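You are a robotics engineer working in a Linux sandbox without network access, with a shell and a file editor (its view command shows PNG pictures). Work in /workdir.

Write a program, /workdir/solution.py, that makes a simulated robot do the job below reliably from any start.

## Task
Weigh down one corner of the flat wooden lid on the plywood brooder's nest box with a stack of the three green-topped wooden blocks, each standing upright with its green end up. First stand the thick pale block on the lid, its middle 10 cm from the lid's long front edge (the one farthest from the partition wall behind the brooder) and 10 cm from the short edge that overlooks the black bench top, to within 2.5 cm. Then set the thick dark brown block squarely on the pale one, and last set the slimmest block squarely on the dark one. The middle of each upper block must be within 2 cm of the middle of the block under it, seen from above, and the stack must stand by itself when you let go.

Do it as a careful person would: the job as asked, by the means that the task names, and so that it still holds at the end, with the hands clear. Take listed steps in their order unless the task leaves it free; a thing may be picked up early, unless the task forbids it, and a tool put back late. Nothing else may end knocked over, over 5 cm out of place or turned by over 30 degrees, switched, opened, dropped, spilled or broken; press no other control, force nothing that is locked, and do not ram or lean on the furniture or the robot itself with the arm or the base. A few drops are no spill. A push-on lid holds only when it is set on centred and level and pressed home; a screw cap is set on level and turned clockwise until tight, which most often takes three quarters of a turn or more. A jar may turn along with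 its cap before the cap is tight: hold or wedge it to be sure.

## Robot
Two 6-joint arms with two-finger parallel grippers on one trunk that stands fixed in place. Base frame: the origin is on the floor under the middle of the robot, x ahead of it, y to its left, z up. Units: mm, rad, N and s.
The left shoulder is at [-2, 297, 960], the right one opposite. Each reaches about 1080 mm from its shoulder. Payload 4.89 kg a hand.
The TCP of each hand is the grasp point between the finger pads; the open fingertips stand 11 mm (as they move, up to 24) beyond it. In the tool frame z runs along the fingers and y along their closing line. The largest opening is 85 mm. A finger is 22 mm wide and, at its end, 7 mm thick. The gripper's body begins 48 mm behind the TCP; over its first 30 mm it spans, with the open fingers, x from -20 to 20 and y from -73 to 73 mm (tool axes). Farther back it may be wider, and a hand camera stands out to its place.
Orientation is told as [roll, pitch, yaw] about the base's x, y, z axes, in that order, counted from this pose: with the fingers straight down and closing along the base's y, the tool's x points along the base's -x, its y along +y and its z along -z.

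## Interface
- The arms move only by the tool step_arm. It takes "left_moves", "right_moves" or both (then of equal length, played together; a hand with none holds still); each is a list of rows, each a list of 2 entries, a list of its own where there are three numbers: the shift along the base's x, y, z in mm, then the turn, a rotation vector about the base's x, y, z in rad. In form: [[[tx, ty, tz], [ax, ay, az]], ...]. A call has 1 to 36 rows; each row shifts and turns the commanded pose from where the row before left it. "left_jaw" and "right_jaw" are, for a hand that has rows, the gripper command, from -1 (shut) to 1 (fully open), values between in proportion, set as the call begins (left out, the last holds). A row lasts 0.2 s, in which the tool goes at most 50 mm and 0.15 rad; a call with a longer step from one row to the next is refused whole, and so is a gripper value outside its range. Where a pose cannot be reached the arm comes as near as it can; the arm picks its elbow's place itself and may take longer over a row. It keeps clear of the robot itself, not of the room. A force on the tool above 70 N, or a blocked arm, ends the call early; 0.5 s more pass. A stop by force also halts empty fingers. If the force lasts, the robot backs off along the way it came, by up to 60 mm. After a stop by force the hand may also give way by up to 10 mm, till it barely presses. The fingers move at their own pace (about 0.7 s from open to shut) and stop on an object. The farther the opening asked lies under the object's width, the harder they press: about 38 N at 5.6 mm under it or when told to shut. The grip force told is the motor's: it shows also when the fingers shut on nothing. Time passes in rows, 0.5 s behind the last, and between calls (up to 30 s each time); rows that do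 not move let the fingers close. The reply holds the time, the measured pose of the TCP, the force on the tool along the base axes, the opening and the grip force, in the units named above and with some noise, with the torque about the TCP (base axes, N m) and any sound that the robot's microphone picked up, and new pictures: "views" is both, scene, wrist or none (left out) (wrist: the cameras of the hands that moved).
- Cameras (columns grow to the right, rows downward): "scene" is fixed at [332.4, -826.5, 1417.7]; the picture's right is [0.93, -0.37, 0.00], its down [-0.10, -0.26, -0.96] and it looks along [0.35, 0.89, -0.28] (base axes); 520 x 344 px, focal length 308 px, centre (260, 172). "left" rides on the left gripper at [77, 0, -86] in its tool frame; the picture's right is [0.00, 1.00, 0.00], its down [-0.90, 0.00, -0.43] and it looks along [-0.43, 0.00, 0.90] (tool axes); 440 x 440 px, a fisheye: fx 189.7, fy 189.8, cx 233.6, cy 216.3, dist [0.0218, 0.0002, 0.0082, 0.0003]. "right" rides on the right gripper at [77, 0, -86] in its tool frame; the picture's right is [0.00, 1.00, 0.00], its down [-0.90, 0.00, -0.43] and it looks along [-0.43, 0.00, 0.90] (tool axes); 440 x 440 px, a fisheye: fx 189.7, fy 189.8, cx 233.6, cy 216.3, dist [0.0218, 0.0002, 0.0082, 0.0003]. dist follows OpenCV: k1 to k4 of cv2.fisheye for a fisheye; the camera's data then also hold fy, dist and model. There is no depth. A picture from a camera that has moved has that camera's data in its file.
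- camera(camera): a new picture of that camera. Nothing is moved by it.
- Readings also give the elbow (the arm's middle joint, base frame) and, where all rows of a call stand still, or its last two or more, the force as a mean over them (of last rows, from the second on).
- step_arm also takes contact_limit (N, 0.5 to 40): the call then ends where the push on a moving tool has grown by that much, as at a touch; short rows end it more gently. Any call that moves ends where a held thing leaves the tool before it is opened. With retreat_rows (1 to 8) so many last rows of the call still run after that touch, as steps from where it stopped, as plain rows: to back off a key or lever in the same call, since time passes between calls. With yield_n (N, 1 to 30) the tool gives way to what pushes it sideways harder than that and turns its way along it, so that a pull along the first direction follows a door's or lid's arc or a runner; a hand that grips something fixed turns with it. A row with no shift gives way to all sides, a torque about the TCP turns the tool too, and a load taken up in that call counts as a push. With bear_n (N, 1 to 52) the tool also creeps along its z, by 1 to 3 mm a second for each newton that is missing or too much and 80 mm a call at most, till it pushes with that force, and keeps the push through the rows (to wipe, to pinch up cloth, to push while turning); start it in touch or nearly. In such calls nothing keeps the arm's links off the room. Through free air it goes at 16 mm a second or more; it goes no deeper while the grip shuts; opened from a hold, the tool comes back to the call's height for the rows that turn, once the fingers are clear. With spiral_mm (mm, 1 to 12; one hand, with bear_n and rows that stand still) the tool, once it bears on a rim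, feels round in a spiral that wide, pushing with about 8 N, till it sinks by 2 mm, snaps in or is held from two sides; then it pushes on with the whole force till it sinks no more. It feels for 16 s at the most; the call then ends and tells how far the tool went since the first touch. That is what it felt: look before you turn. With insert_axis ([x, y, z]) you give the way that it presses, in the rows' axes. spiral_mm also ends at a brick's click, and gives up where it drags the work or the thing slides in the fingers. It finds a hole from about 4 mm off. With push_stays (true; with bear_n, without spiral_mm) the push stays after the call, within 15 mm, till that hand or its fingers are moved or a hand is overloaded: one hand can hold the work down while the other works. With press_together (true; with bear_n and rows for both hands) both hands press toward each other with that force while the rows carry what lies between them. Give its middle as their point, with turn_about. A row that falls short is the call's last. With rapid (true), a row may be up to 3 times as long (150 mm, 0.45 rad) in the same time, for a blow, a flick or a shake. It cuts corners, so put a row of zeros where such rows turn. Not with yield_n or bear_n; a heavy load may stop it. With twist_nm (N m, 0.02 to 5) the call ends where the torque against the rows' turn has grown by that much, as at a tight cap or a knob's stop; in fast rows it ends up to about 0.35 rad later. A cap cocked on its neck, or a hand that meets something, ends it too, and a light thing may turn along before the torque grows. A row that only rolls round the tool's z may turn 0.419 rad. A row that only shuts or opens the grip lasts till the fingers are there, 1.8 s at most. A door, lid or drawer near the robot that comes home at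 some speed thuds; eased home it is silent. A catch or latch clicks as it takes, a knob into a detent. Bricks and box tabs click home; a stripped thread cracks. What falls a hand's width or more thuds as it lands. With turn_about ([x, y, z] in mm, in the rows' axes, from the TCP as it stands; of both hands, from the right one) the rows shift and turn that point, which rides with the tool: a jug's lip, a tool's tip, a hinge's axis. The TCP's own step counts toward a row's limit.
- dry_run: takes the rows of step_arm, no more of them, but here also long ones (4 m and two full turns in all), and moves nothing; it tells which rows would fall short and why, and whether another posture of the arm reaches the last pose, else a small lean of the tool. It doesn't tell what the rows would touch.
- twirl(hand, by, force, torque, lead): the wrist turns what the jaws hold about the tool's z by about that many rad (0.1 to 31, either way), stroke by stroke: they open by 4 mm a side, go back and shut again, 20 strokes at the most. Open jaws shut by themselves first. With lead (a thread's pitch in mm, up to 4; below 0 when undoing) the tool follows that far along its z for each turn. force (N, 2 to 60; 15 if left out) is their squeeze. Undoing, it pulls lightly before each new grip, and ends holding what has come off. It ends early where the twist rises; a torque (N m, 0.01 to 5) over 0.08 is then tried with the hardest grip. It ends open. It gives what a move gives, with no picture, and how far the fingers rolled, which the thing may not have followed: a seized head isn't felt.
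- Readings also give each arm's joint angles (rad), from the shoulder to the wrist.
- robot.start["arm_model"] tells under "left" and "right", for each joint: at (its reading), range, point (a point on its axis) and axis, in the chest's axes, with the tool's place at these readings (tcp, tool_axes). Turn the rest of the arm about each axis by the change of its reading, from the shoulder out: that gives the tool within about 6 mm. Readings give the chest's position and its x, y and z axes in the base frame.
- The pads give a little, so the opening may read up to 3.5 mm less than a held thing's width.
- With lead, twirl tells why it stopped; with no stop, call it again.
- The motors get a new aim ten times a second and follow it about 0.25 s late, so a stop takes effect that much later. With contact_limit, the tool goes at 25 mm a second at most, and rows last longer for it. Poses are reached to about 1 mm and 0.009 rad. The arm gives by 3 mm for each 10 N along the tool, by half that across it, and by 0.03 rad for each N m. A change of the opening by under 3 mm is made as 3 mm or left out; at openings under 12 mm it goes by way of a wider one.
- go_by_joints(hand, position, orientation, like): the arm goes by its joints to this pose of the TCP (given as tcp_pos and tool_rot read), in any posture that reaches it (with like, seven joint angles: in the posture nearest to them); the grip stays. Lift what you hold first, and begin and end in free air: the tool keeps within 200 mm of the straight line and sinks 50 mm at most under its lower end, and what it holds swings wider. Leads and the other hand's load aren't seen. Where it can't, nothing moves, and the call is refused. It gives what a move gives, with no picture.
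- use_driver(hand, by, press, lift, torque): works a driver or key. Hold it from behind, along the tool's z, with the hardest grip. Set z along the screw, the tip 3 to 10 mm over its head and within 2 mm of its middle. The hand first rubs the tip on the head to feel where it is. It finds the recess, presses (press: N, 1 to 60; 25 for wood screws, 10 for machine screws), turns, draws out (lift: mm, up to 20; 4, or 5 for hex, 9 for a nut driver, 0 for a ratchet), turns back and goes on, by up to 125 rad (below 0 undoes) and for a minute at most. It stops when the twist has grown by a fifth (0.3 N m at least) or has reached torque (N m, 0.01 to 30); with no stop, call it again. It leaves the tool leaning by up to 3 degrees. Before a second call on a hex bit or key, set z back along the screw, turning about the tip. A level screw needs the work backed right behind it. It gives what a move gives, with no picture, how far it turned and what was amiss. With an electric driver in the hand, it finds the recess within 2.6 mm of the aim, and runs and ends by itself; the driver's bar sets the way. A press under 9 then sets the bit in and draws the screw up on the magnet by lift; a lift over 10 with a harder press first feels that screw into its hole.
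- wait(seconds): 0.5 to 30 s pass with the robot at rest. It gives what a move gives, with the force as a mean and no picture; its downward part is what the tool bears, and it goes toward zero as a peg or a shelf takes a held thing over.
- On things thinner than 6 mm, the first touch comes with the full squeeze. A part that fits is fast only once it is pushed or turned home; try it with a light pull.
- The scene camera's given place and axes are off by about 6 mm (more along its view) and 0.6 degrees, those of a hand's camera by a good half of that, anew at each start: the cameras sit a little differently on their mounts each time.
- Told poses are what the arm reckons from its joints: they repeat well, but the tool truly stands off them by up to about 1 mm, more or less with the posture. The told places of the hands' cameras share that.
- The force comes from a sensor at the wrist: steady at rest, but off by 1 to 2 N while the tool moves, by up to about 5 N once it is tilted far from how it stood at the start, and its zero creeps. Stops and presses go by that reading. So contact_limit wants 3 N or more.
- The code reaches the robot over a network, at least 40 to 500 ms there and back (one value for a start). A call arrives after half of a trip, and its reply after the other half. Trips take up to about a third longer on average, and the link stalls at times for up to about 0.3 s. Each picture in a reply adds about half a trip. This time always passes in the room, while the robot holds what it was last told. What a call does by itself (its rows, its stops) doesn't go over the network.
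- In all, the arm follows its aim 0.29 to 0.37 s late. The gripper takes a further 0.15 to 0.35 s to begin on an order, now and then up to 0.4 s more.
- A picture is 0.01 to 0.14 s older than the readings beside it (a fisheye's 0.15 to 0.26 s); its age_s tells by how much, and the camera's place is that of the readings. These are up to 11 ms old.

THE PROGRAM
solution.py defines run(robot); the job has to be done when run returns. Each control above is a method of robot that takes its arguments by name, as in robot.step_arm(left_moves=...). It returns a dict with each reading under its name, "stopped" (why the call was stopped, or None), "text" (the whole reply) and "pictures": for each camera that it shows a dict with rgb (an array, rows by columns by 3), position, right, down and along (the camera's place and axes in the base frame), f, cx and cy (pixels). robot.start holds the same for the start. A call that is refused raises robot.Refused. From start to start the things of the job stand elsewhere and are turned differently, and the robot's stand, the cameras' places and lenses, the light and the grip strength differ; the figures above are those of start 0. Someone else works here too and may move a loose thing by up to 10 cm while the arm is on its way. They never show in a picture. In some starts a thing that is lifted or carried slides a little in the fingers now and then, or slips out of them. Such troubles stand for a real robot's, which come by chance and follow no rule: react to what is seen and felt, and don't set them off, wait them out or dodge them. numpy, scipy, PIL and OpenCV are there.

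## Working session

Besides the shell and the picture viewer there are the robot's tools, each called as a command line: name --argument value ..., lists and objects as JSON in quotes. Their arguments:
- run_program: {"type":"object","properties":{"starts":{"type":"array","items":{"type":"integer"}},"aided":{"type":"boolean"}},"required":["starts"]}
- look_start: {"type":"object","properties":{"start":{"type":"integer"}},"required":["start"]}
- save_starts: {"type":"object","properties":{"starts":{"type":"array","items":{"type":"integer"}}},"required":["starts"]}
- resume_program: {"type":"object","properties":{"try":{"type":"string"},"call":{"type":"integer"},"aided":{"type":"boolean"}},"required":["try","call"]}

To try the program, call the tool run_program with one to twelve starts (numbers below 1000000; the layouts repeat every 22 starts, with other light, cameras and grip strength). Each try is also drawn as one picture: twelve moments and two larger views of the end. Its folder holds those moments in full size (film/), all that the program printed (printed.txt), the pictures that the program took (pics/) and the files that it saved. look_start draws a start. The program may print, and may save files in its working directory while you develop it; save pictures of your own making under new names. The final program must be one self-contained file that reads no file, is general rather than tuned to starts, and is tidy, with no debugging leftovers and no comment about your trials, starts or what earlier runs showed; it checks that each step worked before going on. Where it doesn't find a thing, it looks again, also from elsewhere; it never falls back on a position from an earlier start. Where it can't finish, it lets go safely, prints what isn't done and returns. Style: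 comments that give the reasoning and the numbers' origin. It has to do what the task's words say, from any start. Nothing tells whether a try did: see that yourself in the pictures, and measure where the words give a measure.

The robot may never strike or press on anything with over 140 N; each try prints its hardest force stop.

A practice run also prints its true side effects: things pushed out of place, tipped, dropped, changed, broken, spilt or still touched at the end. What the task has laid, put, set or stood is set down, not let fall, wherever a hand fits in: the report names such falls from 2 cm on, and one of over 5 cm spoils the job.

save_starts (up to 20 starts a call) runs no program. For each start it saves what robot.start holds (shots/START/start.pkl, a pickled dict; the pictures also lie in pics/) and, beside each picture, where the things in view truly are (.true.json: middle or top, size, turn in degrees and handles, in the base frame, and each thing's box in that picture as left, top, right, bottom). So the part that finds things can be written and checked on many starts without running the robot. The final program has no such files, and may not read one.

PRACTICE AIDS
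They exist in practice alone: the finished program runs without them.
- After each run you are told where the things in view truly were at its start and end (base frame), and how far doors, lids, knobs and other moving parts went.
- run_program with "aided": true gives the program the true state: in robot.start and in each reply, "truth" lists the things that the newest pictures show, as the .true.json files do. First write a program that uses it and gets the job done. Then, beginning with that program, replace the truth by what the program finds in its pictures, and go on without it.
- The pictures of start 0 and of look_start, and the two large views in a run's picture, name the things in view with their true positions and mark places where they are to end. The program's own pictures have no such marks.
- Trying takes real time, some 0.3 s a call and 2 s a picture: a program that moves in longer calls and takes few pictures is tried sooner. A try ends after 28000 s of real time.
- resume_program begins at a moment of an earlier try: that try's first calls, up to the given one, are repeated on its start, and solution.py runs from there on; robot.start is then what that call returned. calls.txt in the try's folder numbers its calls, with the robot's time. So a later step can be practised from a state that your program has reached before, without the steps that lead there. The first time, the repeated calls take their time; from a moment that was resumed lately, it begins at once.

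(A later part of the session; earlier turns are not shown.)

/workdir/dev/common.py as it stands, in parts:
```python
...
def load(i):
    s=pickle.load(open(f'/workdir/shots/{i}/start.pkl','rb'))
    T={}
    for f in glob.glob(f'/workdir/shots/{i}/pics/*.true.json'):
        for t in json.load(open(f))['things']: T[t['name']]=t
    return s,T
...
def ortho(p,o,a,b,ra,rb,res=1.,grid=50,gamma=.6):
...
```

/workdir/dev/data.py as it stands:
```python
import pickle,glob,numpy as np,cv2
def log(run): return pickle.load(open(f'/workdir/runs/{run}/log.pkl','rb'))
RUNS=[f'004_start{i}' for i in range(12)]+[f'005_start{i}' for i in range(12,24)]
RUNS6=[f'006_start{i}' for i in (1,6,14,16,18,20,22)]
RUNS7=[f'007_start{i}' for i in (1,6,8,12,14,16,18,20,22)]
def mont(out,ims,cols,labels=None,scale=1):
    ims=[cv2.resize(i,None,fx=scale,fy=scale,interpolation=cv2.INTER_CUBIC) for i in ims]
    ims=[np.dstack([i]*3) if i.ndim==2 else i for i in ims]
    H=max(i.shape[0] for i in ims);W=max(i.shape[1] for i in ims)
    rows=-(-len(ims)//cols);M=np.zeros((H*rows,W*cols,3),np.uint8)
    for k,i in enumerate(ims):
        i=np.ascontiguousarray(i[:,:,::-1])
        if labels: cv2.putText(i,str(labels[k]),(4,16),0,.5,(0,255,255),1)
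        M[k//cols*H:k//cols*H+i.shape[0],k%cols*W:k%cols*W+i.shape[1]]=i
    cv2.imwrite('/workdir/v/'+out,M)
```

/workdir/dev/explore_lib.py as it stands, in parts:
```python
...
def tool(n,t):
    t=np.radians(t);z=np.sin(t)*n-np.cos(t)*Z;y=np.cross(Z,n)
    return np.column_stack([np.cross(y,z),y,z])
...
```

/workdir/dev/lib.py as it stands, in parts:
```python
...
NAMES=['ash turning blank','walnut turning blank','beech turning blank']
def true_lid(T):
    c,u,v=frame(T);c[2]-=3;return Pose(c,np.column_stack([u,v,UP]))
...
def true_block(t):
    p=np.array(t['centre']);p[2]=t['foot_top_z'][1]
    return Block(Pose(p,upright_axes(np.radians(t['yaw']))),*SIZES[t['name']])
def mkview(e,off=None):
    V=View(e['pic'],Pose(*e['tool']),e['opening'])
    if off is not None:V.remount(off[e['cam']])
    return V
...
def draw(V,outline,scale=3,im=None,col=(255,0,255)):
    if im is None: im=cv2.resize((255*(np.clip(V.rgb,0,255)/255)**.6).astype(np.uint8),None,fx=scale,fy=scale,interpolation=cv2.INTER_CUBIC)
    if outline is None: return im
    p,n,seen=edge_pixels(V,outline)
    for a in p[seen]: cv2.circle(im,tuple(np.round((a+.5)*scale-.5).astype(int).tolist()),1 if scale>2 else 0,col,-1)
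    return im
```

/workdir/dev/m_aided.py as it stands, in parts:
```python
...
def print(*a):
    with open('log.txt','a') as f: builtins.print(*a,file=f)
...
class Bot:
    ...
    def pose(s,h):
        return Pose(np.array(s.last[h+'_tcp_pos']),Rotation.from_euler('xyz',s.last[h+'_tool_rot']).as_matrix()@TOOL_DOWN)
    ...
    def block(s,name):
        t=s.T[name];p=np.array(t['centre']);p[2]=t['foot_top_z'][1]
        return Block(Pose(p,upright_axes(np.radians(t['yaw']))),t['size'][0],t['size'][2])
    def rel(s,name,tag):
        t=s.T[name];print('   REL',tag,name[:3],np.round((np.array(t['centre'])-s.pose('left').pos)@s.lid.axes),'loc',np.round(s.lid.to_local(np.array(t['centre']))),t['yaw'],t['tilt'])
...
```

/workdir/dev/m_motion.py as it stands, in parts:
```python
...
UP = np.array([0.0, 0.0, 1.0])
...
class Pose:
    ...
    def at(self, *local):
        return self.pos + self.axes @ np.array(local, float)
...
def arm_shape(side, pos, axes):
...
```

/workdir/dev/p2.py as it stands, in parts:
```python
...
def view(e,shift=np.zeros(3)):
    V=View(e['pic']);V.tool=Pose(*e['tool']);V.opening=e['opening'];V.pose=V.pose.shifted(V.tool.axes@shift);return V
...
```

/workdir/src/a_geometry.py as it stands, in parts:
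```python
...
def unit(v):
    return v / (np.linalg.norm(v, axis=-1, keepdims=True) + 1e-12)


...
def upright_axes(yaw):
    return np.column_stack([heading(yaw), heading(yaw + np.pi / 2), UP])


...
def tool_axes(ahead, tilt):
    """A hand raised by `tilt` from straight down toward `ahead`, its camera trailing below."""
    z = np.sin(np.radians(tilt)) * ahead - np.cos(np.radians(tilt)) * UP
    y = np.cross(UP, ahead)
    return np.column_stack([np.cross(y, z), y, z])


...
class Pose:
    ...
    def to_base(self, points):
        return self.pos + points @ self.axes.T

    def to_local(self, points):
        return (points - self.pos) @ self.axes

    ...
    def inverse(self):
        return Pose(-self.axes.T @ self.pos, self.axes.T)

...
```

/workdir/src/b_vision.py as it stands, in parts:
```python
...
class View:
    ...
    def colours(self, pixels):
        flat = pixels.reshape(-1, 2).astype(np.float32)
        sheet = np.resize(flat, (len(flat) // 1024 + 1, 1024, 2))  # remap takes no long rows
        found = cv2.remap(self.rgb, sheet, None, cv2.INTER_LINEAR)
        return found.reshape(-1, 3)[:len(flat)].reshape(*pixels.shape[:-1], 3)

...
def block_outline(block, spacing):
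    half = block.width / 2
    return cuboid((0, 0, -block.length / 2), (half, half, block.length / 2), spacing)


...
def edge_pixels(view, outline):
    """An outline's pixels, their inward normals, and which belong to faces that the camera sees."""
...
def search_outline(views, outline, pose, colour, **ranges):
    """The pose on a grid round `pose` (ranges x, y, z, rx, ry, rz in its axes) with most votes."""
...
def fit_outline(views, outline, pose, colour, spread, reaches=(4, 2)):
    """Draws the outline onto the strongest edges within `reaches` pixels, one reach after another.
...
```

```bash
cd /workdir/dev && cat > t5.py <<'E'
from lib import *
import time
OFF=pickle.load(open('off.pkl','rb'))
def find_held(view, block, colour):
    across = view.tool.axes[:, 1]
    ahead = unit(np.cross(across, UP))
    grip = Pose(view.tool.pos, np.column_stack([ahead, across, np.cross(ahead, across)]))
    held = grip.inverse() @ block.pose
    outline = block_outline(block, 3)
    normal=np.cross(outline[1]-outline[0],outline[2]-outline[0])
    outline = held.to_base(outline[:,np.sum(normal*unit(block.pose.to_local(view.pose.pos)-outline[0]),-1)>.15])
    grip = search_outline([view], outline, grip, colour, x=np.arange(-6, 7, 2.0), z=np.arange(-56, 5, 2.0), ry=np.radians(np.arange(-12, 13, 3)))
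    grip,_,q = fit_outline([view], outline, grip, colour, (3,1,10,.01,.06,.01,0))
    return replace(block,pose=grip@held),q
R={};ims=[];lab=[]
for r in RUNS7:
    L=log(r);TL=true_lid(L[0]['truth'])
    for e in L:
        if e['tag'][:4]!='held' or e['opening']<40:continue
        n=[k for k in NAMES if k[:3]==e['tag'][-3:]][0];V=mkview(e,OFF[r]);t=e['truth'][n]
        if e['tag'][4]=='0':
            B=true_block(t);y=V.tool.axes[:,1];B.pose.axes=upright_axes(np.arctan2(y[1],y[0]));rel=V.tool.inverse()@B.pose;rel.pos[1]=0;continue
        P=replace(B,pose=V.tool@rel)
        for cn,c in (('dark',-BRIGHTER),('any',None)):
            t0=time.time();b,q=find_held(V,P,c);dt=time.time()-t0
            err=np.r_[(b.middle-t['centre'])@TL.axes,abs(np.degrees(np.arcsin(b.pose.axes[:,2]@TL.axes[:,1])))-t['tilt'],q*10]
            R.setdefault(cn+e['tag'][4],[]).append(err)
            if np.abs(err[:4]).max()>4 or q<.45:
                print(r,e['tag'],cn,err,(t['centre']-P.middle)@TL.axes,t['tilt'])
                ims.append(draw(V,b.pose.to_base(block_outline(b,3)),2)[160:740,260:680]);lab.append(r[9:]+e['tag']+cn)
for k,v in sorted(R.items()): print(k.ljust(10),len(v),np.mean(v,0),np.std(v,0),np.abs(v).max(0),np.min(v,0)[-1])
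print(dt)
if ims: mont('a.png',ims[:10],5,lab,.8)
E
time python3 t5.py
```

```text
007_start1 held1:ash dark [-0.2 -4.8  2.0  0.6  6.0] [ 0.3 -0.2  0.1] 0
007_start1 held2:ash dark [-0.6 -2.2  3.1  7.7  6.7] [ 0.4 -0.1  0.1] 0
007_start1 held2:ash any [-0.6 -2.0  2.9  7.5  6.9] [ 0.4 -0.1  0.1] 0
007_start1 held3:ash dark [-0.5 -2.8  3.7  8.2  4.7] [ 0.1  0.3  0.1] 0
007_start1 held4:ash dark [-0.5 -1.5  3.0  8.2  7.0] [ 0.6 -0.4 -0.1] 0
007_start1 held4:ash any [-0.5 -1.4  2.9  8.0  6.9] [ 0.6 -0.4 -0.1] 0
007_start1 held1:wal dark [-0.5 -0.1  1.4  4.5  8.0] [ 0.1 -0.1 -0.1] 0
007_start1 held1:wal any [-0.5  0.0  1.4  4.8  8.0] [ 0.1 -0.1 -0.1] 0
007_start1 held1:bee dark [-0.9 -2.4 -5.8 11.5  5.7] [ 0.4  0.2 -0.2] 0
007_start1 held1:bee any [-0.8  0.6 -7.1  3.1  6.1] [ 0.4  0.2 -0.2] 0
007_start1 held1:bee dark [-0.7 -2.4 -4.7  7.8  5.7] [ 0.3  0.8 -0.3] 1
007_start1 held1:bee any [-0.9  0.6 -6.2  1.5  6.6] [ 0.3  0.8 -0.3] 1
007_start1 held2:bee dark [-0.4 -2.3  2.9  7.4  8.2] [ 0.2  0.0 -0.7] 0
007_start1 held2:bee any [-0.4 -2.2  2.9  7.3  8.8] [ 0.2  0.0 -0.7] 0
007_start1 held4:bee dark [-0.2 -0.9  2.1  4.3  8.2] [-0.3  0.2 -0.4] 0
007_start1 held4:bee any [-0.2 -1.1  2.1  4.2  8.2] [-0.3  0.2 -0.4] 0
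007_start6 held1:ash dark [ 0.6 -5.3  3.5 11.2  6.0] [-0.4 -0.1 -0.1] 0
007_start6 held1:ash any [ 0.6 -1.4  1.1  4.1  8.1] [-0.4 -0.1 -0.1] 0
007_start6 held2:ash dark [ 1.4 -4.5  4.2  5.5  6.0] [-0.8  0.2 -2.8] 2
007_start6 held4:ash dark [ 0.7 -1.2  2.0 -4.9  6.1] [-0.5 -0.1 -5.1] 5
007_start6 held1:wal dark [ 1.1 -1.2  1.2  4.1  7.1] [-1.0 -0.2  0.5] 0
007_start6 held1:bee dark [ 1.0 -4.6  2.0  7.1  7.3] [-1.2 -0.5  0.4] 1
007_start6 held2:bee dark [ 0.4 -1.6  0.9  4.6  8.2] [-0.8 -0.5 -6.3] 0
007_start6 held4:bee dark [ 0.8  0.9 -8.6  1.3  7.7] [ -1.1  -1.5 -15.0] 0
007_start8 held1:ash dark [-1.4 -3.5  3.3  8.8  6.7] [ 0.3 -0.8  0.0] 0
007_start8 held1:ash any [-1.1 -0.0  1.1  4.0  7.9] [ 0.3 -0.8  0.0] 0
007_start8 held2:ash dark [-0.9 -6.1  5.3 11.2  7.3] [ 0.7 -0.2 -0.1] 0
007_start8 held2:ash any [-1.0 -5.8  5.2 11.3  7.5] [ 0.7 -0.2 -0.1] 0
007_start8 held3:ash dark [-0.8 -2.0  2.8  6.9  5.9] [ 0.7 -0.2 -0.4] 0
007_start8 held4:ash dark [-1.1 -2.5  3.6 10.6  6.9] [ 0.8 -0.3 -0.3] 0
007_start8 held1:wal any [-0.9 -2.9  3.2  7.3  7.3] [ 0.1 -0.1 -0.7] 0
007_start8 held1:bee dark [-0.7 -5.3  2.9 11.6  7.1] [ 0.2  0.7 -0.2] 0
007_start8 held1:bee any [-0.7 -3.1  2.2  8.5  7.6] [ 0.2  0.7 -0.2] 0
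007_start8 held1:bee dark [-0.6 -4.5  2.4  8.5  6.9] [ 0.1  0.1 -2.5] 0
007_start8 held1:bee any [-1.1 -3.0  1.9  8.8  8.0] [ 0.1  0.1 -2.5] 0
007_start8 held3:bee dark [-1.0 -1.3  1.9  4.2  8.8] [ 0.4 -0.9 -2.9] 1
007_start8 held3:bee any [-1.0 -1.4  1.9  4.2  8.8] [ 0.4 -0.9 -2.9] 1
007_start12 held1:ash dark [-0.9 -3.6  3.2  8.4  5.7] [ 0.6 -0.6  0.7] 0
007_start12 held1:wal any [-0.1 -4.4  3.5  7.4  6.2] [ 0.1  0.1  0.3] 0
007_start14 held1:ash dark [ 0.4 -4.8  2.5 11.6  5.9] [-0.5 -0.1  0.6] 0
007_start14 held1:ash any [ 0.4 -4.7  2.4 11.5  5.9] [-0.5 -0.1  0.6] 0
007_start14 held2:ash dark [-0.6 -1.6  1.0  7.9  4.4] [ 0.5 -0.5  0.6] 0
007_start14 held3:ash any [-1.0 -2.9  1.4  6.4  6.3] [ 0.6 -0.2  0.5] 1
007_start14 held4:ash dark [-0.2 -2.3  0.8  6.2  6.7] [-0.1  0.0  0.6] 1
007_start14 held4:ash any [-0.2 -2.2  0.9  6.1  6.4] [-0.1  0.0  0.6] 1
007_start14 held1:wal dark [-0.3 -2.3  2.2  6.9  6.4] [ 0.8  0.2 -0.7] 1
007_start14 held1:wal any [-0.3 -2.3  2.2  7.2  6.1] [ 0.8  0.2 -0.7] 1
007_start14 held1:bee dark [-1.0 -4.5  2.0 10.8  6.7] [ 0.7  0.2 -0.7] 0
007_start14 held1:bee any [-0.8 -2.0  0.9  5.4  7.9] [ 0.7  0.2 -0.7] 0
007_start14 held2:bee dark [-0.4 -2.2  0.5  5.6  8.2] [ 0.4 -1.3  0.3] 0
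007_start14 held3:bee dark [-0.9 -1.5  0.5  6.1  8.7] [ 0.8 -0.9 -2.0] 0
007_start14 held3:bee any [-0.9 -1.5  0.5  6.1  8.5] [ 0.8 -0.9 -2.0] 0
007_start14 held4:bee dark [-0.2 -2.2  1.3  5.8  8.5] [ 0.2 -0.6 -2.8] 0
007_start14 held4:bee any [-0.2 -2.2  1.3  5.8  8.3] [ 0.2 -0.6 -2.8] 0
007_start16 held1:ash dark [-0.5 -4.9  2.0  4.6  7.4] [-0.2  0.2 -0.2] 0
007_start16 held1:ash any [ 0.3 -5.6  3.2 10.7  6.9] [-0.2  0.2 -0.2] 0
007_start16 held4:ash dark [ 0.6 -0.8  1.3 -4.1  6.2] [ 0.2 -0.7 -5.9] 5
007_start16 held1:wal dark [-0.1 -4.9  2.6  7.7  7.3] [-0.2 -0.7  0.6] 0
007_start16 held1:wal any [-0.3 -3.0  1.6  5.1  7.6] [-0.2 -0.7  0.6] 0
007_start16 held1:bee any [-0.1 -3.6  1.7  8.1  7.1] [ 0.0 -0.6  0.4] 0
007_start16 held2:bee dark [ 0.2 -3.7  0.8  7.7  7.3] [ 0.4 -0.6 -4.2] 0
007_start16 held4:bee dark [ 0.0  0.2 -9.6  1.9  7.8] [  0.2  -0.8 -14.5] 1
007_start18 held2:wal dark [-0.0 -1.4  2.1 -4.1  8.1] [ 0.2  0.1 -6.1] 5
007_start18 held1:bee dark [-0.6 -3.1  2.0  8.6  7.2] [ 0.1 -1.3 -0.2] 0
007_start18 held2:bee any [-0.2 -2.2  1.9  4.0  8.8] [-0.2 -0.8 -0.6] 1
007_start20 held1:ash dark [ 0.3 -1.4  3.7 10.8  5.5] [-0.1 -0.7 -0.4] 0
007_start20 held1:ash any [-0.4 -0.9  2.4  5.5  8.3] [-0.1 -0.7 -0.4] 0
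007_start20 held2:ash dark [-0.4 -3.2  3.6  8.3  7.2] [ 0.2 -0.3 -0.6] 0
007_start20 held3:ash dark [-0.0 -0.9  2.3  7.7  5.8] [-0.3 -0.9  0.0] 0
007_start20 held4:ash dark [-0.0 -1.0  3.4  7.0  7.7] [-0.5 -1.1 -1.0] 0
007_start20 held4:ash any [-0.0  0.1  2.5  4.7  7.9] [-0.5 -1.1 -1.0] 0
007_start20 held1:bee dark [-0.1 -4.5 -2.6  9.1  5.8] [-0.0 -0.2  0.1] 0
007_start20 held2:bee dark [-0.3 -4.9  3.1  7.9  8.4] [-0.1  0.0  1.0] 1
007_start20 held3:bee dark [-0.6 -1.9  2.1  4.2  9.0] [ 0.2 -0.1 -3.7] 1
007_start20 held4:bee dark [-0.1  0.2 -9.3  1.9  7.9] [ -0.4   0.4 -13.4] 2
007_start22 held1:ash dark [ 0.8 -4.5  3.7  8.0  6.6] [-0.9  0.5 -0.3] 1
007_start22 held1:ash any [ 0.7 -2.6  2.3  4.5  7.3] [-0.9  0.5 -0.3] 1
007_start22 held2:ash dark [ 0.5 -4.4  4.4  3.8  5.5] [-1.0  0.5 -4.2] 4
007_start22 held1:wal any [ 0.4 -3.1  3.8  8.1  6.7] [-0.1 -0.4 -0.4] 0
any1       28 [-0.2 -1.2  0.7  4.4  7.3] [ 0.6  2.1  2.4  3.5  0.8] [  1.2   5.6   7.1  11.5   8.3] 5.84070796460177
any2       25 [ 0.0 -0.5  0.8  1.8  8.1] [ 0.6  2.0  1.8  3.1  0.9] [  1.2   5.8   5.2  11.3   9.1] 5.483870967741935
any3       25 [-0.1  0.2  0.3  0.9  8.4] [ 0.7  1.3  1.1  2.3  0.7] [ 1.7  3.7  2.1  6.4  9.4] 6.349206349206349
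any4       25 [-0.1  0.1  0.6  1.4  8.4] [ 0.6  1.1  1.2  2.8  0.7] [ 1.3  2.2  2.9  8.0  9.7] 6.40625
dark1      28 [-0.2 -2.6  1.2  6.3  6.8] [ 0.6  2.1  2.3  3.9  0.9] [  1.4   5.3   5.8  11.6   8.7] 5.263157894736842
dark2      25 [ 0.0 -2.0  1.9  3.3  7.7] [ 0.6  1.8  1.5  3.9  1.2] [  1.4   6.1   5.3  11.2   9.1] 4.375
dark3      25 [-0.1 -0.6  1.0  1.5  7.7] [ 0.7  1.3  1.2  3.4  1.4] [ 1.7  2.9  3.7  8.2  9.4] 4.677419354838709
dark4      25 [-0.1 -0.4  0.1  1.6  7.7] [ 0.6  1.1  3.6  3.7  1.0] [  1.3   2.5   9.6  10.6   9.5] 6.0606060606060606
0.10535240173339844
real	0m23.126s
user	0m42.765s
sys	0m1.375s
```

View /workdir/v/a.png

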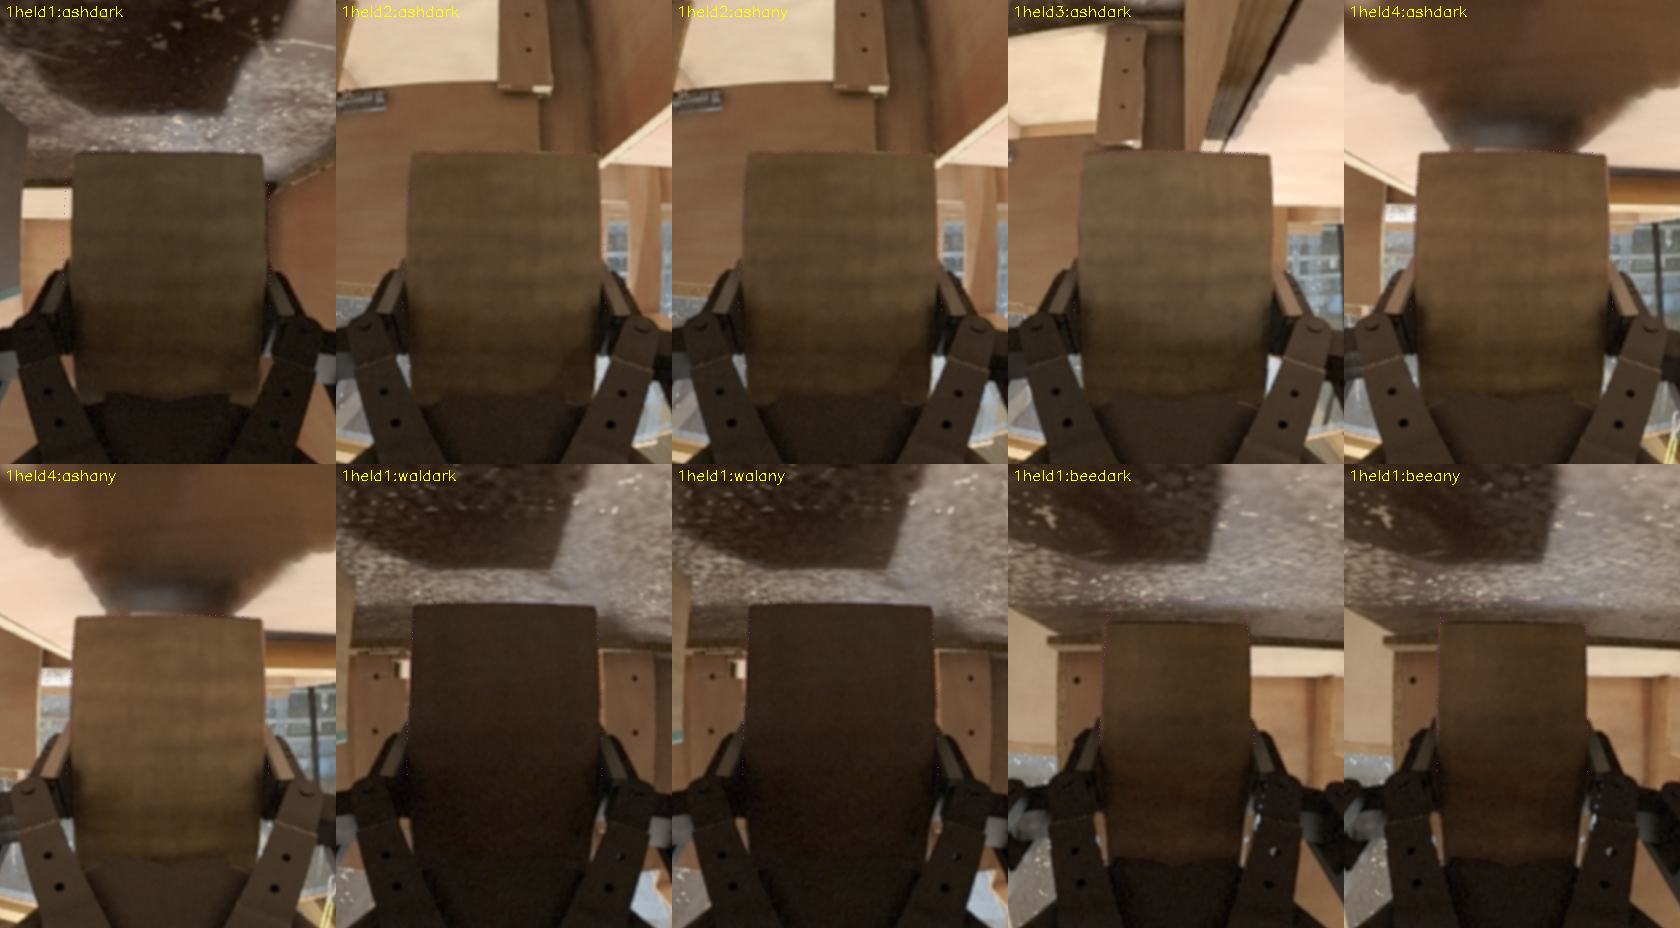

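```bash
cd /workdir/dev && cat > t5.py <<'E'
from lib import *
import time,sys
OFF=pickle.load(open('off.pkl','rb'))
def find_held(view, block, colour,sx):
    across = view.tool.axes[:, 1]
    ahead = unit(np.cross(across, UP))
    grip = Pose(view.tool.pos, np.column_stack([ahead, across, np.cross(ahead, across)]))
    held = grip.inverse() @ block.pose
    outline = block.pose.to_base(block_outline(replace(block,width=block.width-.7), 2))
    outline = grip.to_local(outline[:,edge_pixels(view,outline)[2]&(view.tool.to_local(outline[0])[:,0]>24)])
    grip = search_outline([view], outline, grip, colour, z=np.arange(-60, 5, 1.0), ry=np.radians(np.arange(-16, 17, 2)))
    grip,_,q = fit_outline([view], outline, grip, colour, (sx,1,10,.005,.06,.005,0),(3,2))
    return replace(block,pose=grip@held),q
R={};ims=[];lab=[]
for r in RUNS7+RUNS6+RUNS:
    L=log(r);TL=true_lid(L[0]['truth'])
    for e in L:
        if e['tag'][:4]!='held' or e['opening']<40:continue
        n=[k for k in NAMES if k[:3]==e['tag'][-3:]][0];V=mkview(e,OFF[r]);t=e['truth'][n]
        if e['tag'][4]=='0':
            B=true_block(t);y=V.tool.axes[:,1];B.pose.axes=upright_axes(np.arctan2(y[1],y[0]));rel=V.tool.inverse()@B.pose;rel.pos[1]=0;continue
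        P=replace(B,pose=V.tool@rel)
        for cn,c,sx in (('any',None,.3),):
            t0=time.time();b,q=find_held(V,P,c,sx);dt=time.time()-t0
            err=np.r_[(b.middle-t['centre'])@TL.axes,abs(np.degrees(np.arcsin(b.pose.axes[:,2]@TL.axes[:,1])))-t['tilt'],q*10]
            R.setdefault(r[:3]+cn+e['tag'][4],[]).append(err)
            if np.abs(err[:4]).max()>4 or q<.6:
                print(r,e['tag'],cn,err,(t['centre']-P.middle)@TL.axes,t['tilt'])
                ims.append(draw(V,b.pose.to_base(block_outline(b,3)),3)[240:1110,390:1020]);lab.append(r[2:]+e['tag']+cn)
for k,v in sorted(R.items()): print(k.ljust(10),len(v),np.mean(v,0),np.std(v,0),np.abs(v).max(0),np.min(v,0)[-1].round(1))
print(dt)
if ims: mont('a.png',ims[:12],6,lab,.5)
E
time python3 t5.py
```

```text
007_start1 held1:bee any [-0.6 -0.3 -7.6  0.8  5.1] [ 0.4  0.2 -0.2] 0
007_start1 held1:bee any [-0.8 -0.8 -6.2 -0.3  7.1] [ 0.3  0.8 -0.3] 1
007_start14 held2:wal any [ -0.4   0.2 -19.5   0.9   7.7] [ 1.3 -0.7 -3.5] 2
007_start16 held1:wal any [-0.4 -0.0 -2.1  4.8  8.0] [-0.2 -0.7  0.6] 0
007_start18 held2:ash any [ 0.0  1.3 -2.7  6.3  7.7] [  0.3  -2.5 -22.7] 3
007_start18 held3:ash any [ 0.1  1.9 -1.4  4.2  8.4] [  0.5  -2.4 -26.1] 0
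007_start18 held4:ash any [-0.1  1.3  1.9  4.8  7.1] [  0.8  -1.9 -25.7] 0
007_start18 held2:wal any [  0.1  -1.1 -13.3   1.1   8.9] [ 0.2  0.1 -6.1] 5
007_start18 held1:bee any [-0.4  1.1 -1.3  4.1  7.9] [ 0.1 -1.3 -0.2] 0
007_start18 held3:bee any [-0.3 -0.1 -0.1  4.8 10.0] [ 0.2 -0.2 -5.2] 0
007_start18 held4:bee any [-0.9  0.3 -0.4  4.6  9.6] [ 0.7 -0.6 -4.8] 0
007_start20 held1:wal any [-0.2  2.8 -1.6  4.5  6.7] [  0.0  -3.5 -35.7] 0
007_start20 held2:wal any [-0.2  2.9 -0.7  5.1  8.7] [ -0.0  -3.9 -42.0] 1
007_start20 held3:wal any [-0.3  2.8 -2.5  5.0  8.5] [ -0.4  -4.3 -46.9] 4
007_start20 held4:wal any [-0.2  3.6 -1.8  6.0  8.5] [ -0.3  -5.2 -47.2] 4
007_start22 held2:bee any [ 0.6 -0.0 -0.3  5.3  9.5] [ -0.2  -0.4 -40.3] 0
007_start22 held3:bee any [ 0.7  0.7 -0.3  4.6  9.3] [ -0.1  -1.1 -40.5] 0
006_start6 held2:wal any [ 1.4 -0.4 -4.8  0.4  9.8] [-1.2 -0.1  0.7] 0
006_start14 held1:ash any [-0.3  1.5 -0.9  6.0  6.9] [  0.9  -4.6 -41.2] 0
006_start14 held2:ash any [-0.5 -0.2 -8.0  0.8  7.4] [ 0.9 -0.1  0.1] 0
006_start16 held3:ash any [-353.9  121.9  304.9  -82.3    2.5] [ 353.8 -117.4 -358.6] 93
006_start18 held2:wal any [-0.3 -1.1 -4.5  0.6  9.5] [ 0.3  0.6 -0.1] 0
006_start18 held2:bee any [ 0.1 -0.8 -5.1  2.3  7.4] [-0.4 -0.3 -0.5] 0
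006_start20 held2:wal any [ 0.7 -0.6 -8.9  0.5  9.7] [-0.4 -0.9 -5.2] 2
006_start22 held2:ash any [  0.7  -0.1 -10.7   0.2   7.4] [-0.5 -1.4 -6.7] 2
006_start22 held2:wal any [ 1.5 -0.8 -5.9 -0.4  9.6] [-0.6 -0.5 -7.2] 3
004_start0 held2:wal any [  0.5  -0.2 -59.1   0.5   7.8] [ 0.2 -0.1 -0.3] 0
004_start1 held1:wal any [ -0.4  -0.4 -11.8   7.0   3.9] [ -0.5  -5.3 -39.1] 0
004_start2 held2:ash any [-0.0 -0.3 -5.4  0.3  7.5] [ 0.3 -0.1  0.2] 0
004_start4 held2:ash any [-0.6  0.3 -5.8  0.8  7.5] [-0.1  0.5  0.4] 1
004_start8 held2:wal any [ -1.4   0.9 -61.9  -0.1   8.9] [ 0.7 -0.7  0.7] 1
005_start18 held1:wal any [-0.1  0.9 -2.9  6.4  3.9] [ -0.3  -4.3 -39.9] 0
005_start20 held1:bee any [-0.3  7.1 -1.4 -5.2  7.6] [ -0.7  -8.2 -36.3] 8
005_start21 held2:ash any [-0.9  0.4 -4.9  0.8  7.1] [ 0.3 -0.8 -0.7] 0
005_start22 held2:bee any [   2.0   10.2  340.1   15.2    2.0] [  -1.8   -3.3 -369.1] 0
004any1    33 [-0.4 -0.2 -0.5  0.8  8.5] [ 0.8  0.5  2.2  1.3  1.1] [  1.6   1.3  11.8   7.0   9.9] 3.9
004any2    31 [-0.4 -0.3 -4.4  0.5  9.1] [  0.7   0.5  14.8   0.8   0.8] [  1.5   1.2  61.9   2.5  10.0] 7.4
004any3    31 [-0.4 -0.2  0.2  0.5  9.4] [ 0.7  0.5  0.6  0.7  0.4] [  1.7   1.4   1.4   2.5  10.0] 8.4
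004any4    31 [-0.5 -0.3  0.1  0.6  9.5] [ 0.7  0.6  0.5  0.8  0.5] [  1.9   1.7   1.2   2.8  10.0] 8.0
005any1    33 [-0.2 -0.1 -0.6  0.5  8.4] [ 0.7  1.3  1.0  1.6  1.1] [ 1.8  7.1  3.9  6.4  9.9] 3.9
005any2    29 [-0.2  0.1 11.1  1.1  9.0] [  0.8   2.0  62.2   2.8   1.5] [   2.3   10.2  340.1   15.2   10.0] 2.0
005any3    28 [-0.2 -0.3 -0.0  0.4  9.4] [ 0.7  0.5  0.7  0.9  0.4] [  2.2   1.7   1.5   1.9  10.0] 8.5
005any4    28 [-0.2 -0.3 -0.2  0.3  9.5] [ 0.7  0.6  0.7  1.0  0.4] [  2.0   1.2   2.0   2.6  10.0] 8.5
006any1    21 [ 0.1 -0.4 -0.5  1.0  9.0] [ 0.6  0.7  0.6  1.6  0.6] [ 1.2  1.7  1.6  6.0  9.9] 6.9
006any2    18 [ 0.5 -0.4 -2.8  0.8  8.7] [ 0.7  0.6  3.5  1.2  1.0] [  1.5   1.4  10.7   3.7  10.0] 7.1
006any3    18 [-19.5   6.5  16.8  -4.4   9.2] [ 81.1  28.0  69.9  18.9   1.6] [ 353.9  121.9  304.9   82.3   10.0] 2.5
006any4    17 [ 0.4 -0.3 -0.3 -0.0  9.3] [ 0.6  0.5  0.9  1.1  0.5] [  1.5   1.6   3.5   2.6  10.0] 7.9
007any1    28 [-0.2  0.2 -1.0  1.6  8.8] [ 0.6  0.7  1.8  1.4  1.1] [  1.2   2.8   7.6   4.8  10.0] 5.1
007any2    25 [-0.0  0.2 -1.8  1.3  9.1] [ 0.6  0.7  4.5  1.9  0.9] [  1.1   2.9  19.5   6.3  10.0] 7.2
007any3    25 [-0.2  0.3 -0.4  1.1  9.4] [ 0.7  0.8  0.9  1.8  0.6] [  1.7   2.8   2.5   5.0  10.0] 7.9
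007any4    25 [-0.2  0.3 -0.2  1.1  9.3] [ 0.6  0.9  0.9  1.9  0.7] [  1.3   3.6   1.9   6.0  10.0] 7.1
0.05174374580383301
real	0m23.712s
user	0m45.086s
sys	0m1.652s
```

```bash
cd /workdir/dev && python3 - <<'E'
s=open('t5.py').read()
s=s.replace("""    outline = grip.to_local(outline[:,edge_pixels(view,outline)[2]&(view.tool.to_local(outline[0])[:,0]>24)])
    grip = search_outline([view], outline, grip, colour,""","""    pixels,normals,seen=edge_pixels(view,outline)
    seen&=view.tool.to_local(outline[0])[:,0]>24
    outline = grip.to_local(outline[:,seen])
    wood=np.median(view.colours((pixels+12*normals)[seen]),0)
    unlike=copy.copy(view);unlike.rgb=np.dstack([np.minimum(np.linalg.norm(view.rgb-wood,axis=-1),float(sys.argv[1])).astype(np.float32)]*3)
    grip = search_outline([unlike], outline, grip, -BRIGHTER,""").replace("if np.abs(err[:4]).max()>4 or","if np.abs(err[:3]).max()>4 or abs(err[3])>6.5 or").replace("r[:3]+cn+","cn+").replace("R.setdefault","if abs(err[2])<200:R.setdefault")
open('t5.py','w').write(s)
E
python3 t5.py 20 & python3 t5.py 30 > o.txt; wait; echo; cat o.txt
```

```text
007_start1 held1:ash any [ 0.3  0.6  2.0  7.5  6.9] [ 0.3 -0.2  0.1] 0
007_start6 held4:ash any [ 0.5 -0.3  0.9 -0.7  4.2] [-0.5 -0.1 -5.1] 5
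007_start16 held4:bee any [ 0.0  0.5  3.0  0.9  5.6] [  0.2  -0.8 -14.5] 1
007_start18 held2:ash any [ 0.3  1.0 -2.8  6.9  7.3] [  0.3  -2.5 -22.7] 3
007_start18 held3:ash any [-0.0  1.9  7.7  4.5  5.3] [  0.5  -2.4 -26.1] 0
007_start18 held4:ash any [-0.2  1.3 21.8  4.9  4.9] [  0.8  -1.9 -25.7] 0
007_start22 held1:bee any [  0.6   0.8  36.6   2.3   5.1] [ -0.3  -1.0 -40.3] 0
006_start14 held1:ash any [-0.4  1.8 22.2  5.5  2.3] [  0.9  -4.6 -41.2] 0
006_start16 held3:ash any [-354.2  108.7  357.0  -77.6    1.9] [ 353.8 -117.4 -358.6] 93
006_start22 held4:ash any [ 0.9 -0.0  9.8 -0.0  5.9] [-0.3 -1.3 -7.3] 2
004_start1 held1:wal any [-0.7  1.4  6.4  5.7  4.1] [ -0.5  -5.3 -39.1] 0
005_start16 held4:ash any [ 0.3 -1.1  2.4 -1.5  5.9] [-0.9 -0.4 -8.0] 4
005_start18 held1:wal any [-0.2  0.9  1.0  6.1  4.3] [ -0.3  -4.3 -39.9] 0
005_start20 held4:ash any [ 0.2 -0.0  9.9 -1.9  6.1] [-0.6 -1.2 -6.9] 4
005_start20 held1:bee any [ 0.6  9.2 34.8 -6.2  3.2] [ -0.7  -8.2 -36.3] 8
005_start22 held2:bee any [   1.2    3.1  361.4    0.6    0.9] [  -1.8   -3.3 -369.1] 0
any1       115 [-0.2 -0.0  0.6  0.9  8.5] [ 0.7  1.1  5.2  1.6  1.4] [  1.8   9.2  36.6   7.5  10.0] 2.3
any2       102 [-0.1 -0.1 -0.2  0.7  9.1] [ 0.7  0.6  0.8  1.3  0.9] [  2.0   2.9   2.8   6.9  10.0] 6.5
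any3       101 [-0.2 -0.1  0.0  0.5  9.3] [ 0.7  0.7  1.1  1.2  0.7] [  2.2   2.9   7.7   4.7  10.0] 5.3
any4       101 [-0.2 -0.1  0.4  0.6  9.2] [ 0.7  0.7  2.7  1.4  1.1] [  2.0   3.7  21.8   5.6  10.0] 4.2
0.04678821563720703

007_start1 held1:ash any [ 0.3  0.6  2.0  7.5  6.9] [ 0.3 -0.2  0.1] 0
007_start1 held1:bee any [-1.0 -0.1 -4.2  2.2  6.3] [ 0.4  0.2 -0.2] 0
007_start6 held4:ash any [ 0.5 -0.3  0.9 -0.7  4.2] [-0.5 -0.1 -5.1] 5
007_start18 held4:ash any [-0.2  1.3 21.8  4.9  4.9] [  0.8  -1.9 -25.7] 0
007_start22 held1:bee any [  0.5   0.8  36.5   2.6   5.1] [ -0.3  -1.0 -40.3] 0
006_start16 held3:ash any [-354.2  108.7  357.0  -77.6    1.9] [ 353.8 -117.4 -358.6] 93
004_start1 held1:wal any [-0.7  1.4  6.4  5.7  4.1] [ -0.5  -5.3 -39.1] 0
005_start18 held1:wal any [-0.2  0.9  1.0  6.1  4.3] [ -0.3  -4.3 -39.9] 0
005_start20 held1:bee any [-0.2  6.8 -1.2 -5.0  7.9] [ -0.7  -8.2 -36.3] 8
005_start22 held2:bee any [   1.2    3.0  359.1    0.8    1.3] [  -1.8   -3.3 -369.1] 0
any1       115 [-0.2 -0.1  0.0  0.9  8.5] [ 0.7  0.9  3.6  1.6  1.1] [  1.8   6.8  36.5   7.5  10.0] 4.1
any2       102 [-0.1 -0.1 -0.2  0.8  9.1] [ 0.7  0.6  0.8  1.4  0.9] [  2.0   2.8   2.7   6.3  10.0] 6.5
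any3       101 [-0.2 -0.1 -0.1  0.5  9.3] [ 0.7  0.7  0.8  1.2  0.6] [  2.2   2.9   2.5   4.7  10.0] 6.5
any4       101 [-0.2 -0.1  0.1  0.5  9.2] [ 0.7  0.7  2.3  1.3  1.0] [  1.6   3.7  21.8   5.6  10.0] 4.2
0.04872536659240723
```

```bash
cd /workdir/dev && cat > t6.py <<'E'
from p1 import *
for r in RUNS7:
    L=log(r);lid=true_lid(L[0]['truth']);lines=open(f'/workdir/runs/{r}/log.txt').read().splitlines()
    for i,l in enumerate(lines):
        if l.startswith('TOUCH'):
            _,t,h=l.split();P=Pose(lid.at(300,280,-320+float(h)),tool_axes(lid.axes[:,1],float(t)))
            ok,p,rad=arm_shape('left',P.pos[None],P.axes[None]);loc=lid.to_local(p[0]);d=loc[:,2]+320-rad;d[loc[:,1]<-190]=999;k=d.argmin()
            print(r,t,h[:5],ok,k,d[k].round(1),loc[k].round(),lines[i-1].split(' F ')[1][:22])
E
python3 t6.py; sed -n 1,12p /workdir/runs/007_start8/log.txt | cut -c1-220; grep -h "^close" /workdir/runs/00[457]*/log.txt | awk '{for(i=1;i<=NF;i++) if($i=="open") printf "%s/%s ", $(i+1),$(i+2)}' | cut -c1-900
```

```text
007_start1 55 23.39 [ True] 5 -10.4 [ 300.  152. -308.] [2.3, -2.3, 1.8] open 
007_start1 65 44.0 [ True] 5 -11.8 [ 300.  156. -310.] [2.6, -2.2, 1.5] open 
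007_start6 55 21.89 [ True] 5 -11.9 [ 300.  152. -310.] [0.9, -0.1, 0.1] open 
007_start6 65 43.39 [ True] 5 -12.4 [ 300.  156. -310.] [1.2, -0.4, 0.1] open 
007_start8 55 22.29 [ True] 5 -11.5 [ 300.  152. -309.] [-2.1, -1.5, 3.3] open
007_start8 65 62.0 [ True] 5 6.2 [ 300.  156. -292.] [-3.0, -1.6, 1.4] open
007_start14 55 22.70 [ True] 5 -11.1 [ 300.  152. -309.] [0.9, -1.5, 2.0] open 
007_start14 65 70.0 [ True] 5 14.2 [ 300.  156. -284.] [0.2, -1.0, -0.2] open
007_start16 55 22.70 [ True] 5 -11.1 [ 300.  152. -309.] [-1.2, -1.9, 2.4] open
007_start16 65 59.5 [ True] 5 3.7 [ 300.  156. -294.] [-1.0, -1.2, 1.3] open
007_start18 55 23.39 [ True] 5 -10.4 [ 300.  152. -308.] [2.9, -3.3, 2.8] open 
007_start18 65 43.0 [ True] 5 -12.8 [ 300.  156. -311.] [1.7, -3.2, 3.4] open 
007_start20 55 22.89 [ True] 5 -10.9 [ 300.  152. -309.] [-0.8, -1.9, 2.4] open
007_start20 65 69.0 [ True] 5 13.2 [ 300.  156. -285.] [-0.5, -1.1, 1.5] open
007_start22 55 22.10 [ True] 5 -11.7 [ 300.  152. -310.] [0.6, -1.0, 3.3] open 
007_start22 65 60.79 [ True] 5 5.0 [ 300.  156. -293.] [0.0, -0.8, 0.4] open 
 right t 2.0 err [ 0.3 -0.3  0.1] None F [-0.2, -0.5, -0.9] open 85.1 0.0 {}
 left t 4.7 err [-0.6  0.7  0.7] None F [-1.1, -1.3, 0.2] open 85.1 0.1 {}
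 left t 7.3 err [ 0.1 -0.6 -0.1] None F [-1.3, -0.5, 1.0] open 85.1 0.0 {}
 right t 9.9 err [-0.2 -0.1 -0.3] None F [-0.3, -0.2, -0.1] open 85.1 0.1 {}
 left t 12.9 err [ 0.3  0.3 -0.2] None F [-0.2, -0.2, 1.1] open 85.1 0.0 {}
   REL s3 ash [ -75.  160. -347.] loc [ 144.  180. -267.] -130.0 0
 left t 15.6 err [0.  0.2 0.3] None F [-2.6, -1.5, 1.3] open 85.1 0.1 {}
   REL far ash [   0.   84. -194.] loc [ 144.  180. -267.] -130.0 0
 left t 17.6 err [-0.4 -0.2 -0.8] None F [-2.4, -1.7, 1.6] open 85.1 0.1 {}
   REL near ash [  -0.   34. -128.] loc [ 144.  180. -267.] -130.0 0
clear 12.119891485891571
 left t 19.4 err [0.7 0.3 0.9] None F [-2.5, -2.3, 2.1] open 85.1 0.1 {}
71.5/21.0 69.5/20.6 53.9/20.3 71.6/39.3 69.5/39.8 54.0/39.3 71.5/35.4 69.6/35.4 71.4/40.9 69.5/40.3 54.0/40.9 71.6/31.5 69.5/31.6 71.6/21.4 69.6/21.1 54.0/21.5 71.5/38.9 69.5/39.2 71.6/39.5 69.5/39.9 54.0/39.7 71.8/39.3 69.6/39.8 53.9/39.2 71.6/36.6 69.7/36.3 54.0/37.0 71.6/23.7 69.8/23.9 53.9/24.1 71.6/29.2 69.6/30.2 53.9/29.6 71.6/31.6 69.6/32.1 54.0/31.5 54.0/31.3 71.5/20.6 69.5/20.9 71.5/35.6 69.6/36.1 54.0/35.7 71.6/31.8 69.5/31.5 54.0/31.6 71.5/39.7 69.5/39.2 54.0/39.5 71.8/39.6 69.6/39.7 53.9/39.1 71.6/23.7 69.8/23.4 53.9/23.8 71.5/44.6 69.7/44.1 54.1/44.4 71.4/23.8 69.5/24.1 54.0/23.8 54.0/24.2 
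```

```bash
cd /workdir/dev && sed -i 's/d\[loc\[:,1\]<-190\]=999/d[:len(HAND_SPHERES)]=999/; s/ok,k,/ok,k-len(HAND_SPHERES),lid.to_local(np.array([60,420,960.])).round(),/' t6.py && python3 t6.py; tail -7 /workdir/runs/007_start14/log.txt | cut -c1-250; tail -4 /workdir/runs/007_start8/log.txt | cut -c1-250; ls /workdir/runs/007_start14 /workdir/runs/007_start14/film
```

```text
007_start1 55 23.39 [ True] 30 [ 321. -476. -244.] 16.0 [ 453. -438. -244.] [2.3, -2.3, 1.8] open 
007_start1 65 44.0 [ True] 4 [ 321. -476. -244.] 0.6 [ 314.   14. -274.] [2.6, -2.2, 1.5] open 
007_start6 55 21.89 [ True] 4 [ 252. -575. -233.] 24.2 [ 309.   18. -251.] [0.9, -0.1, 0.1] open 
007_start6 65 43.39 [ True] 4 [ 252. -575. -233.] -0.7 [ 307.   13. -276.] [1.2, -0.4, 0.1] open 
007_start8 55 22.29 [ True] 30 [ 233. -611. -236.] 24.0 [ 370. -598. -236.] [-2.1, -1.5, 3.3] open
007_start8 65 62.0 [ True] 4 [ 233. -611. -236.] 17.9 [ 305.   13. -257.] [-3.0, -1.6, 1.4] open
007_start14 55 22.70 [ True] 30 [ 198. -601. -246.] 14.0 [ 336. -594. -246.] [0.9, -1.5, 2.0] open 
007_start14 65 70.0 [ True] 30 [ 198. -601. -246.] 14.0 [ 336. -594. -246.] [0.2, -1.0, -0.2] open
007_start16 55 22.70 [ True] 30 [ 268. -607. -243.] 17.0 [ 405. -586. -243.] [-1.2, -1.9, 2.4] open
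007_start16 65 59.5 [ True] 4 [ 268. -607. -243.] 15.5 [ 307.   13. -260.] [-1.0, -1.2, 1.3] open
007_start18 55 23.39 [ True] 30 [ 334. -562. -236.] 24.0 [ 467. -527. -236.] [2.9, -3.3, 2.8] open 
007_start18 65 43.0 [ True] 4 [ 334. -562. -236.] -0.5 [ 313.   14. -276.] [1.7, -3.2, 3.4] open 
007_start20 55 22.89 [ True] 4 [ 303. -616. -234.] 25.6 [ 313.   18. -249.] [-0.8, -1.9, 2.4] open
007_start20 65 69.0 [ True] 4 [ 303. -616. -234.] 25.2 [ 310.   14. -250.] [-0.5, -1.1, 1.5] open
007_start22 55 22.10 [ True] 4 [ 285. -624. -231.] 24.6 [ 311.   18. -250.] [0.6, -1.0, 3.3] open 
007_start22 65 60.79 [ True] 4 [ 285. -624. -231.] 16.9 [ 308.   13. -258.] [0.0, -0.8, 0.4] open 
 left t 137.8 err [-1.2 -0.4 -0.3] None F [0.8, -0.8, -0.2] open 85.2 0.1 {}
 left t 144.2 err [-0.7 -0.1  7.7] stopped in row 29 (left hand): the force on the tool changed by as much as was asked; the commanded pose now lies on the row's line, as far along as the tool got F [0.9, -1.5, 2.0] open 85.2 0.0 {'stopped in row 29 
TOUCH 55 22.700000000000045
 left t 145.4 err [-0.3 -0.   0.4] None F [0.5, -0.9, 0.2] open 85.2 0.1 {}
 left t 150.4 err [ 1.8  0.2 55. ] stopped in row 18 (left hand): the arm was blocked (forearm on something outside); the commanded pose is now the measured one F [0.2, -1.0, -0.2] open 85.2 0.1 {'the left forearm leant on something, up to 82 N': '',
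TOUCH 65 70.0
 left t 151.6 err [ 0.3 -0.  -0.2] None F [0.7, -1.2, -0.3] open 85.2 0.1 {'hardest press of base, trunk or arm so far': '81 N', 'stops so far': 1}
 left t 182.7 err [-0.1 -0.1 -0.1] None F [-2.1, -1.6, 0.7] open 85.1 0.2 {}
 left t 186.7 err [ 1.1 -0.7 47. ] stopped in row 16 (left hand): the arm was blocked (forearm on something outside); the commanded pose is now the measured one F [-3.0, -1.6, 1.4] open 85.1 0.1 {'the left forearm leant on something, up to 81 N': '',
TOUCH 65 62.0
 left t 188.1 err [ 0.3  0.7 -3. ] None F [-2.7, -1.8, 1.1] open 85.1 0.2 {'the left forearm leant on something, up to 17 N': '', 'hardest press of base, trunk or arm so far': '81 N', 'stops so far': 1}
/workdir/runs/007_start14:
calls.txt
film
film.png
log.pkl
log.txt
pics
printed.txt
solution.py

/workdir/runs/007_start14/film:
00_0s.png
01_11s.png
02_23s.png
03_38s.png
04_50s.png
05_61s.png
06_80s.png
07_94s.png
08_107s.png
09_122s.png
10_138s.png
11_152s.png
```

```bash
cd /workdir/dev && cat > t7.py <<'E'
from lib import *
from common import ortho
OFF=pickle.load(open('off.pkl','rb'))
r='007_start14';L=log(r);TL=true_lid(L[0]['truth']);ims=[];lab=[]
for h in (0,25):
  for k in (0,1,3,4):
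    V=mkview(L[k],OFF[r]);p=dict(L[k]['pic']);p['position']=V.pose.pos
    ims.append(ortho(p,TL.at(0,0,BENCH+h),TL.axes[:,0],TL.axes[:,1],(0,560),(-200,400),1.2)[:,:,::-1]);lab.append(f'      {k} h{h}')
ims.append(cv2.resize(cv2.imread(f'/workdir/runs/{r}/film/11_152s.png')[:,:,::-1],None,fx=.89,fy=.89)[:500,:467]);lab.append('')
mont('a.png',ims,4,lab)
E
python3 t7.py
```

```text
(no output)
```

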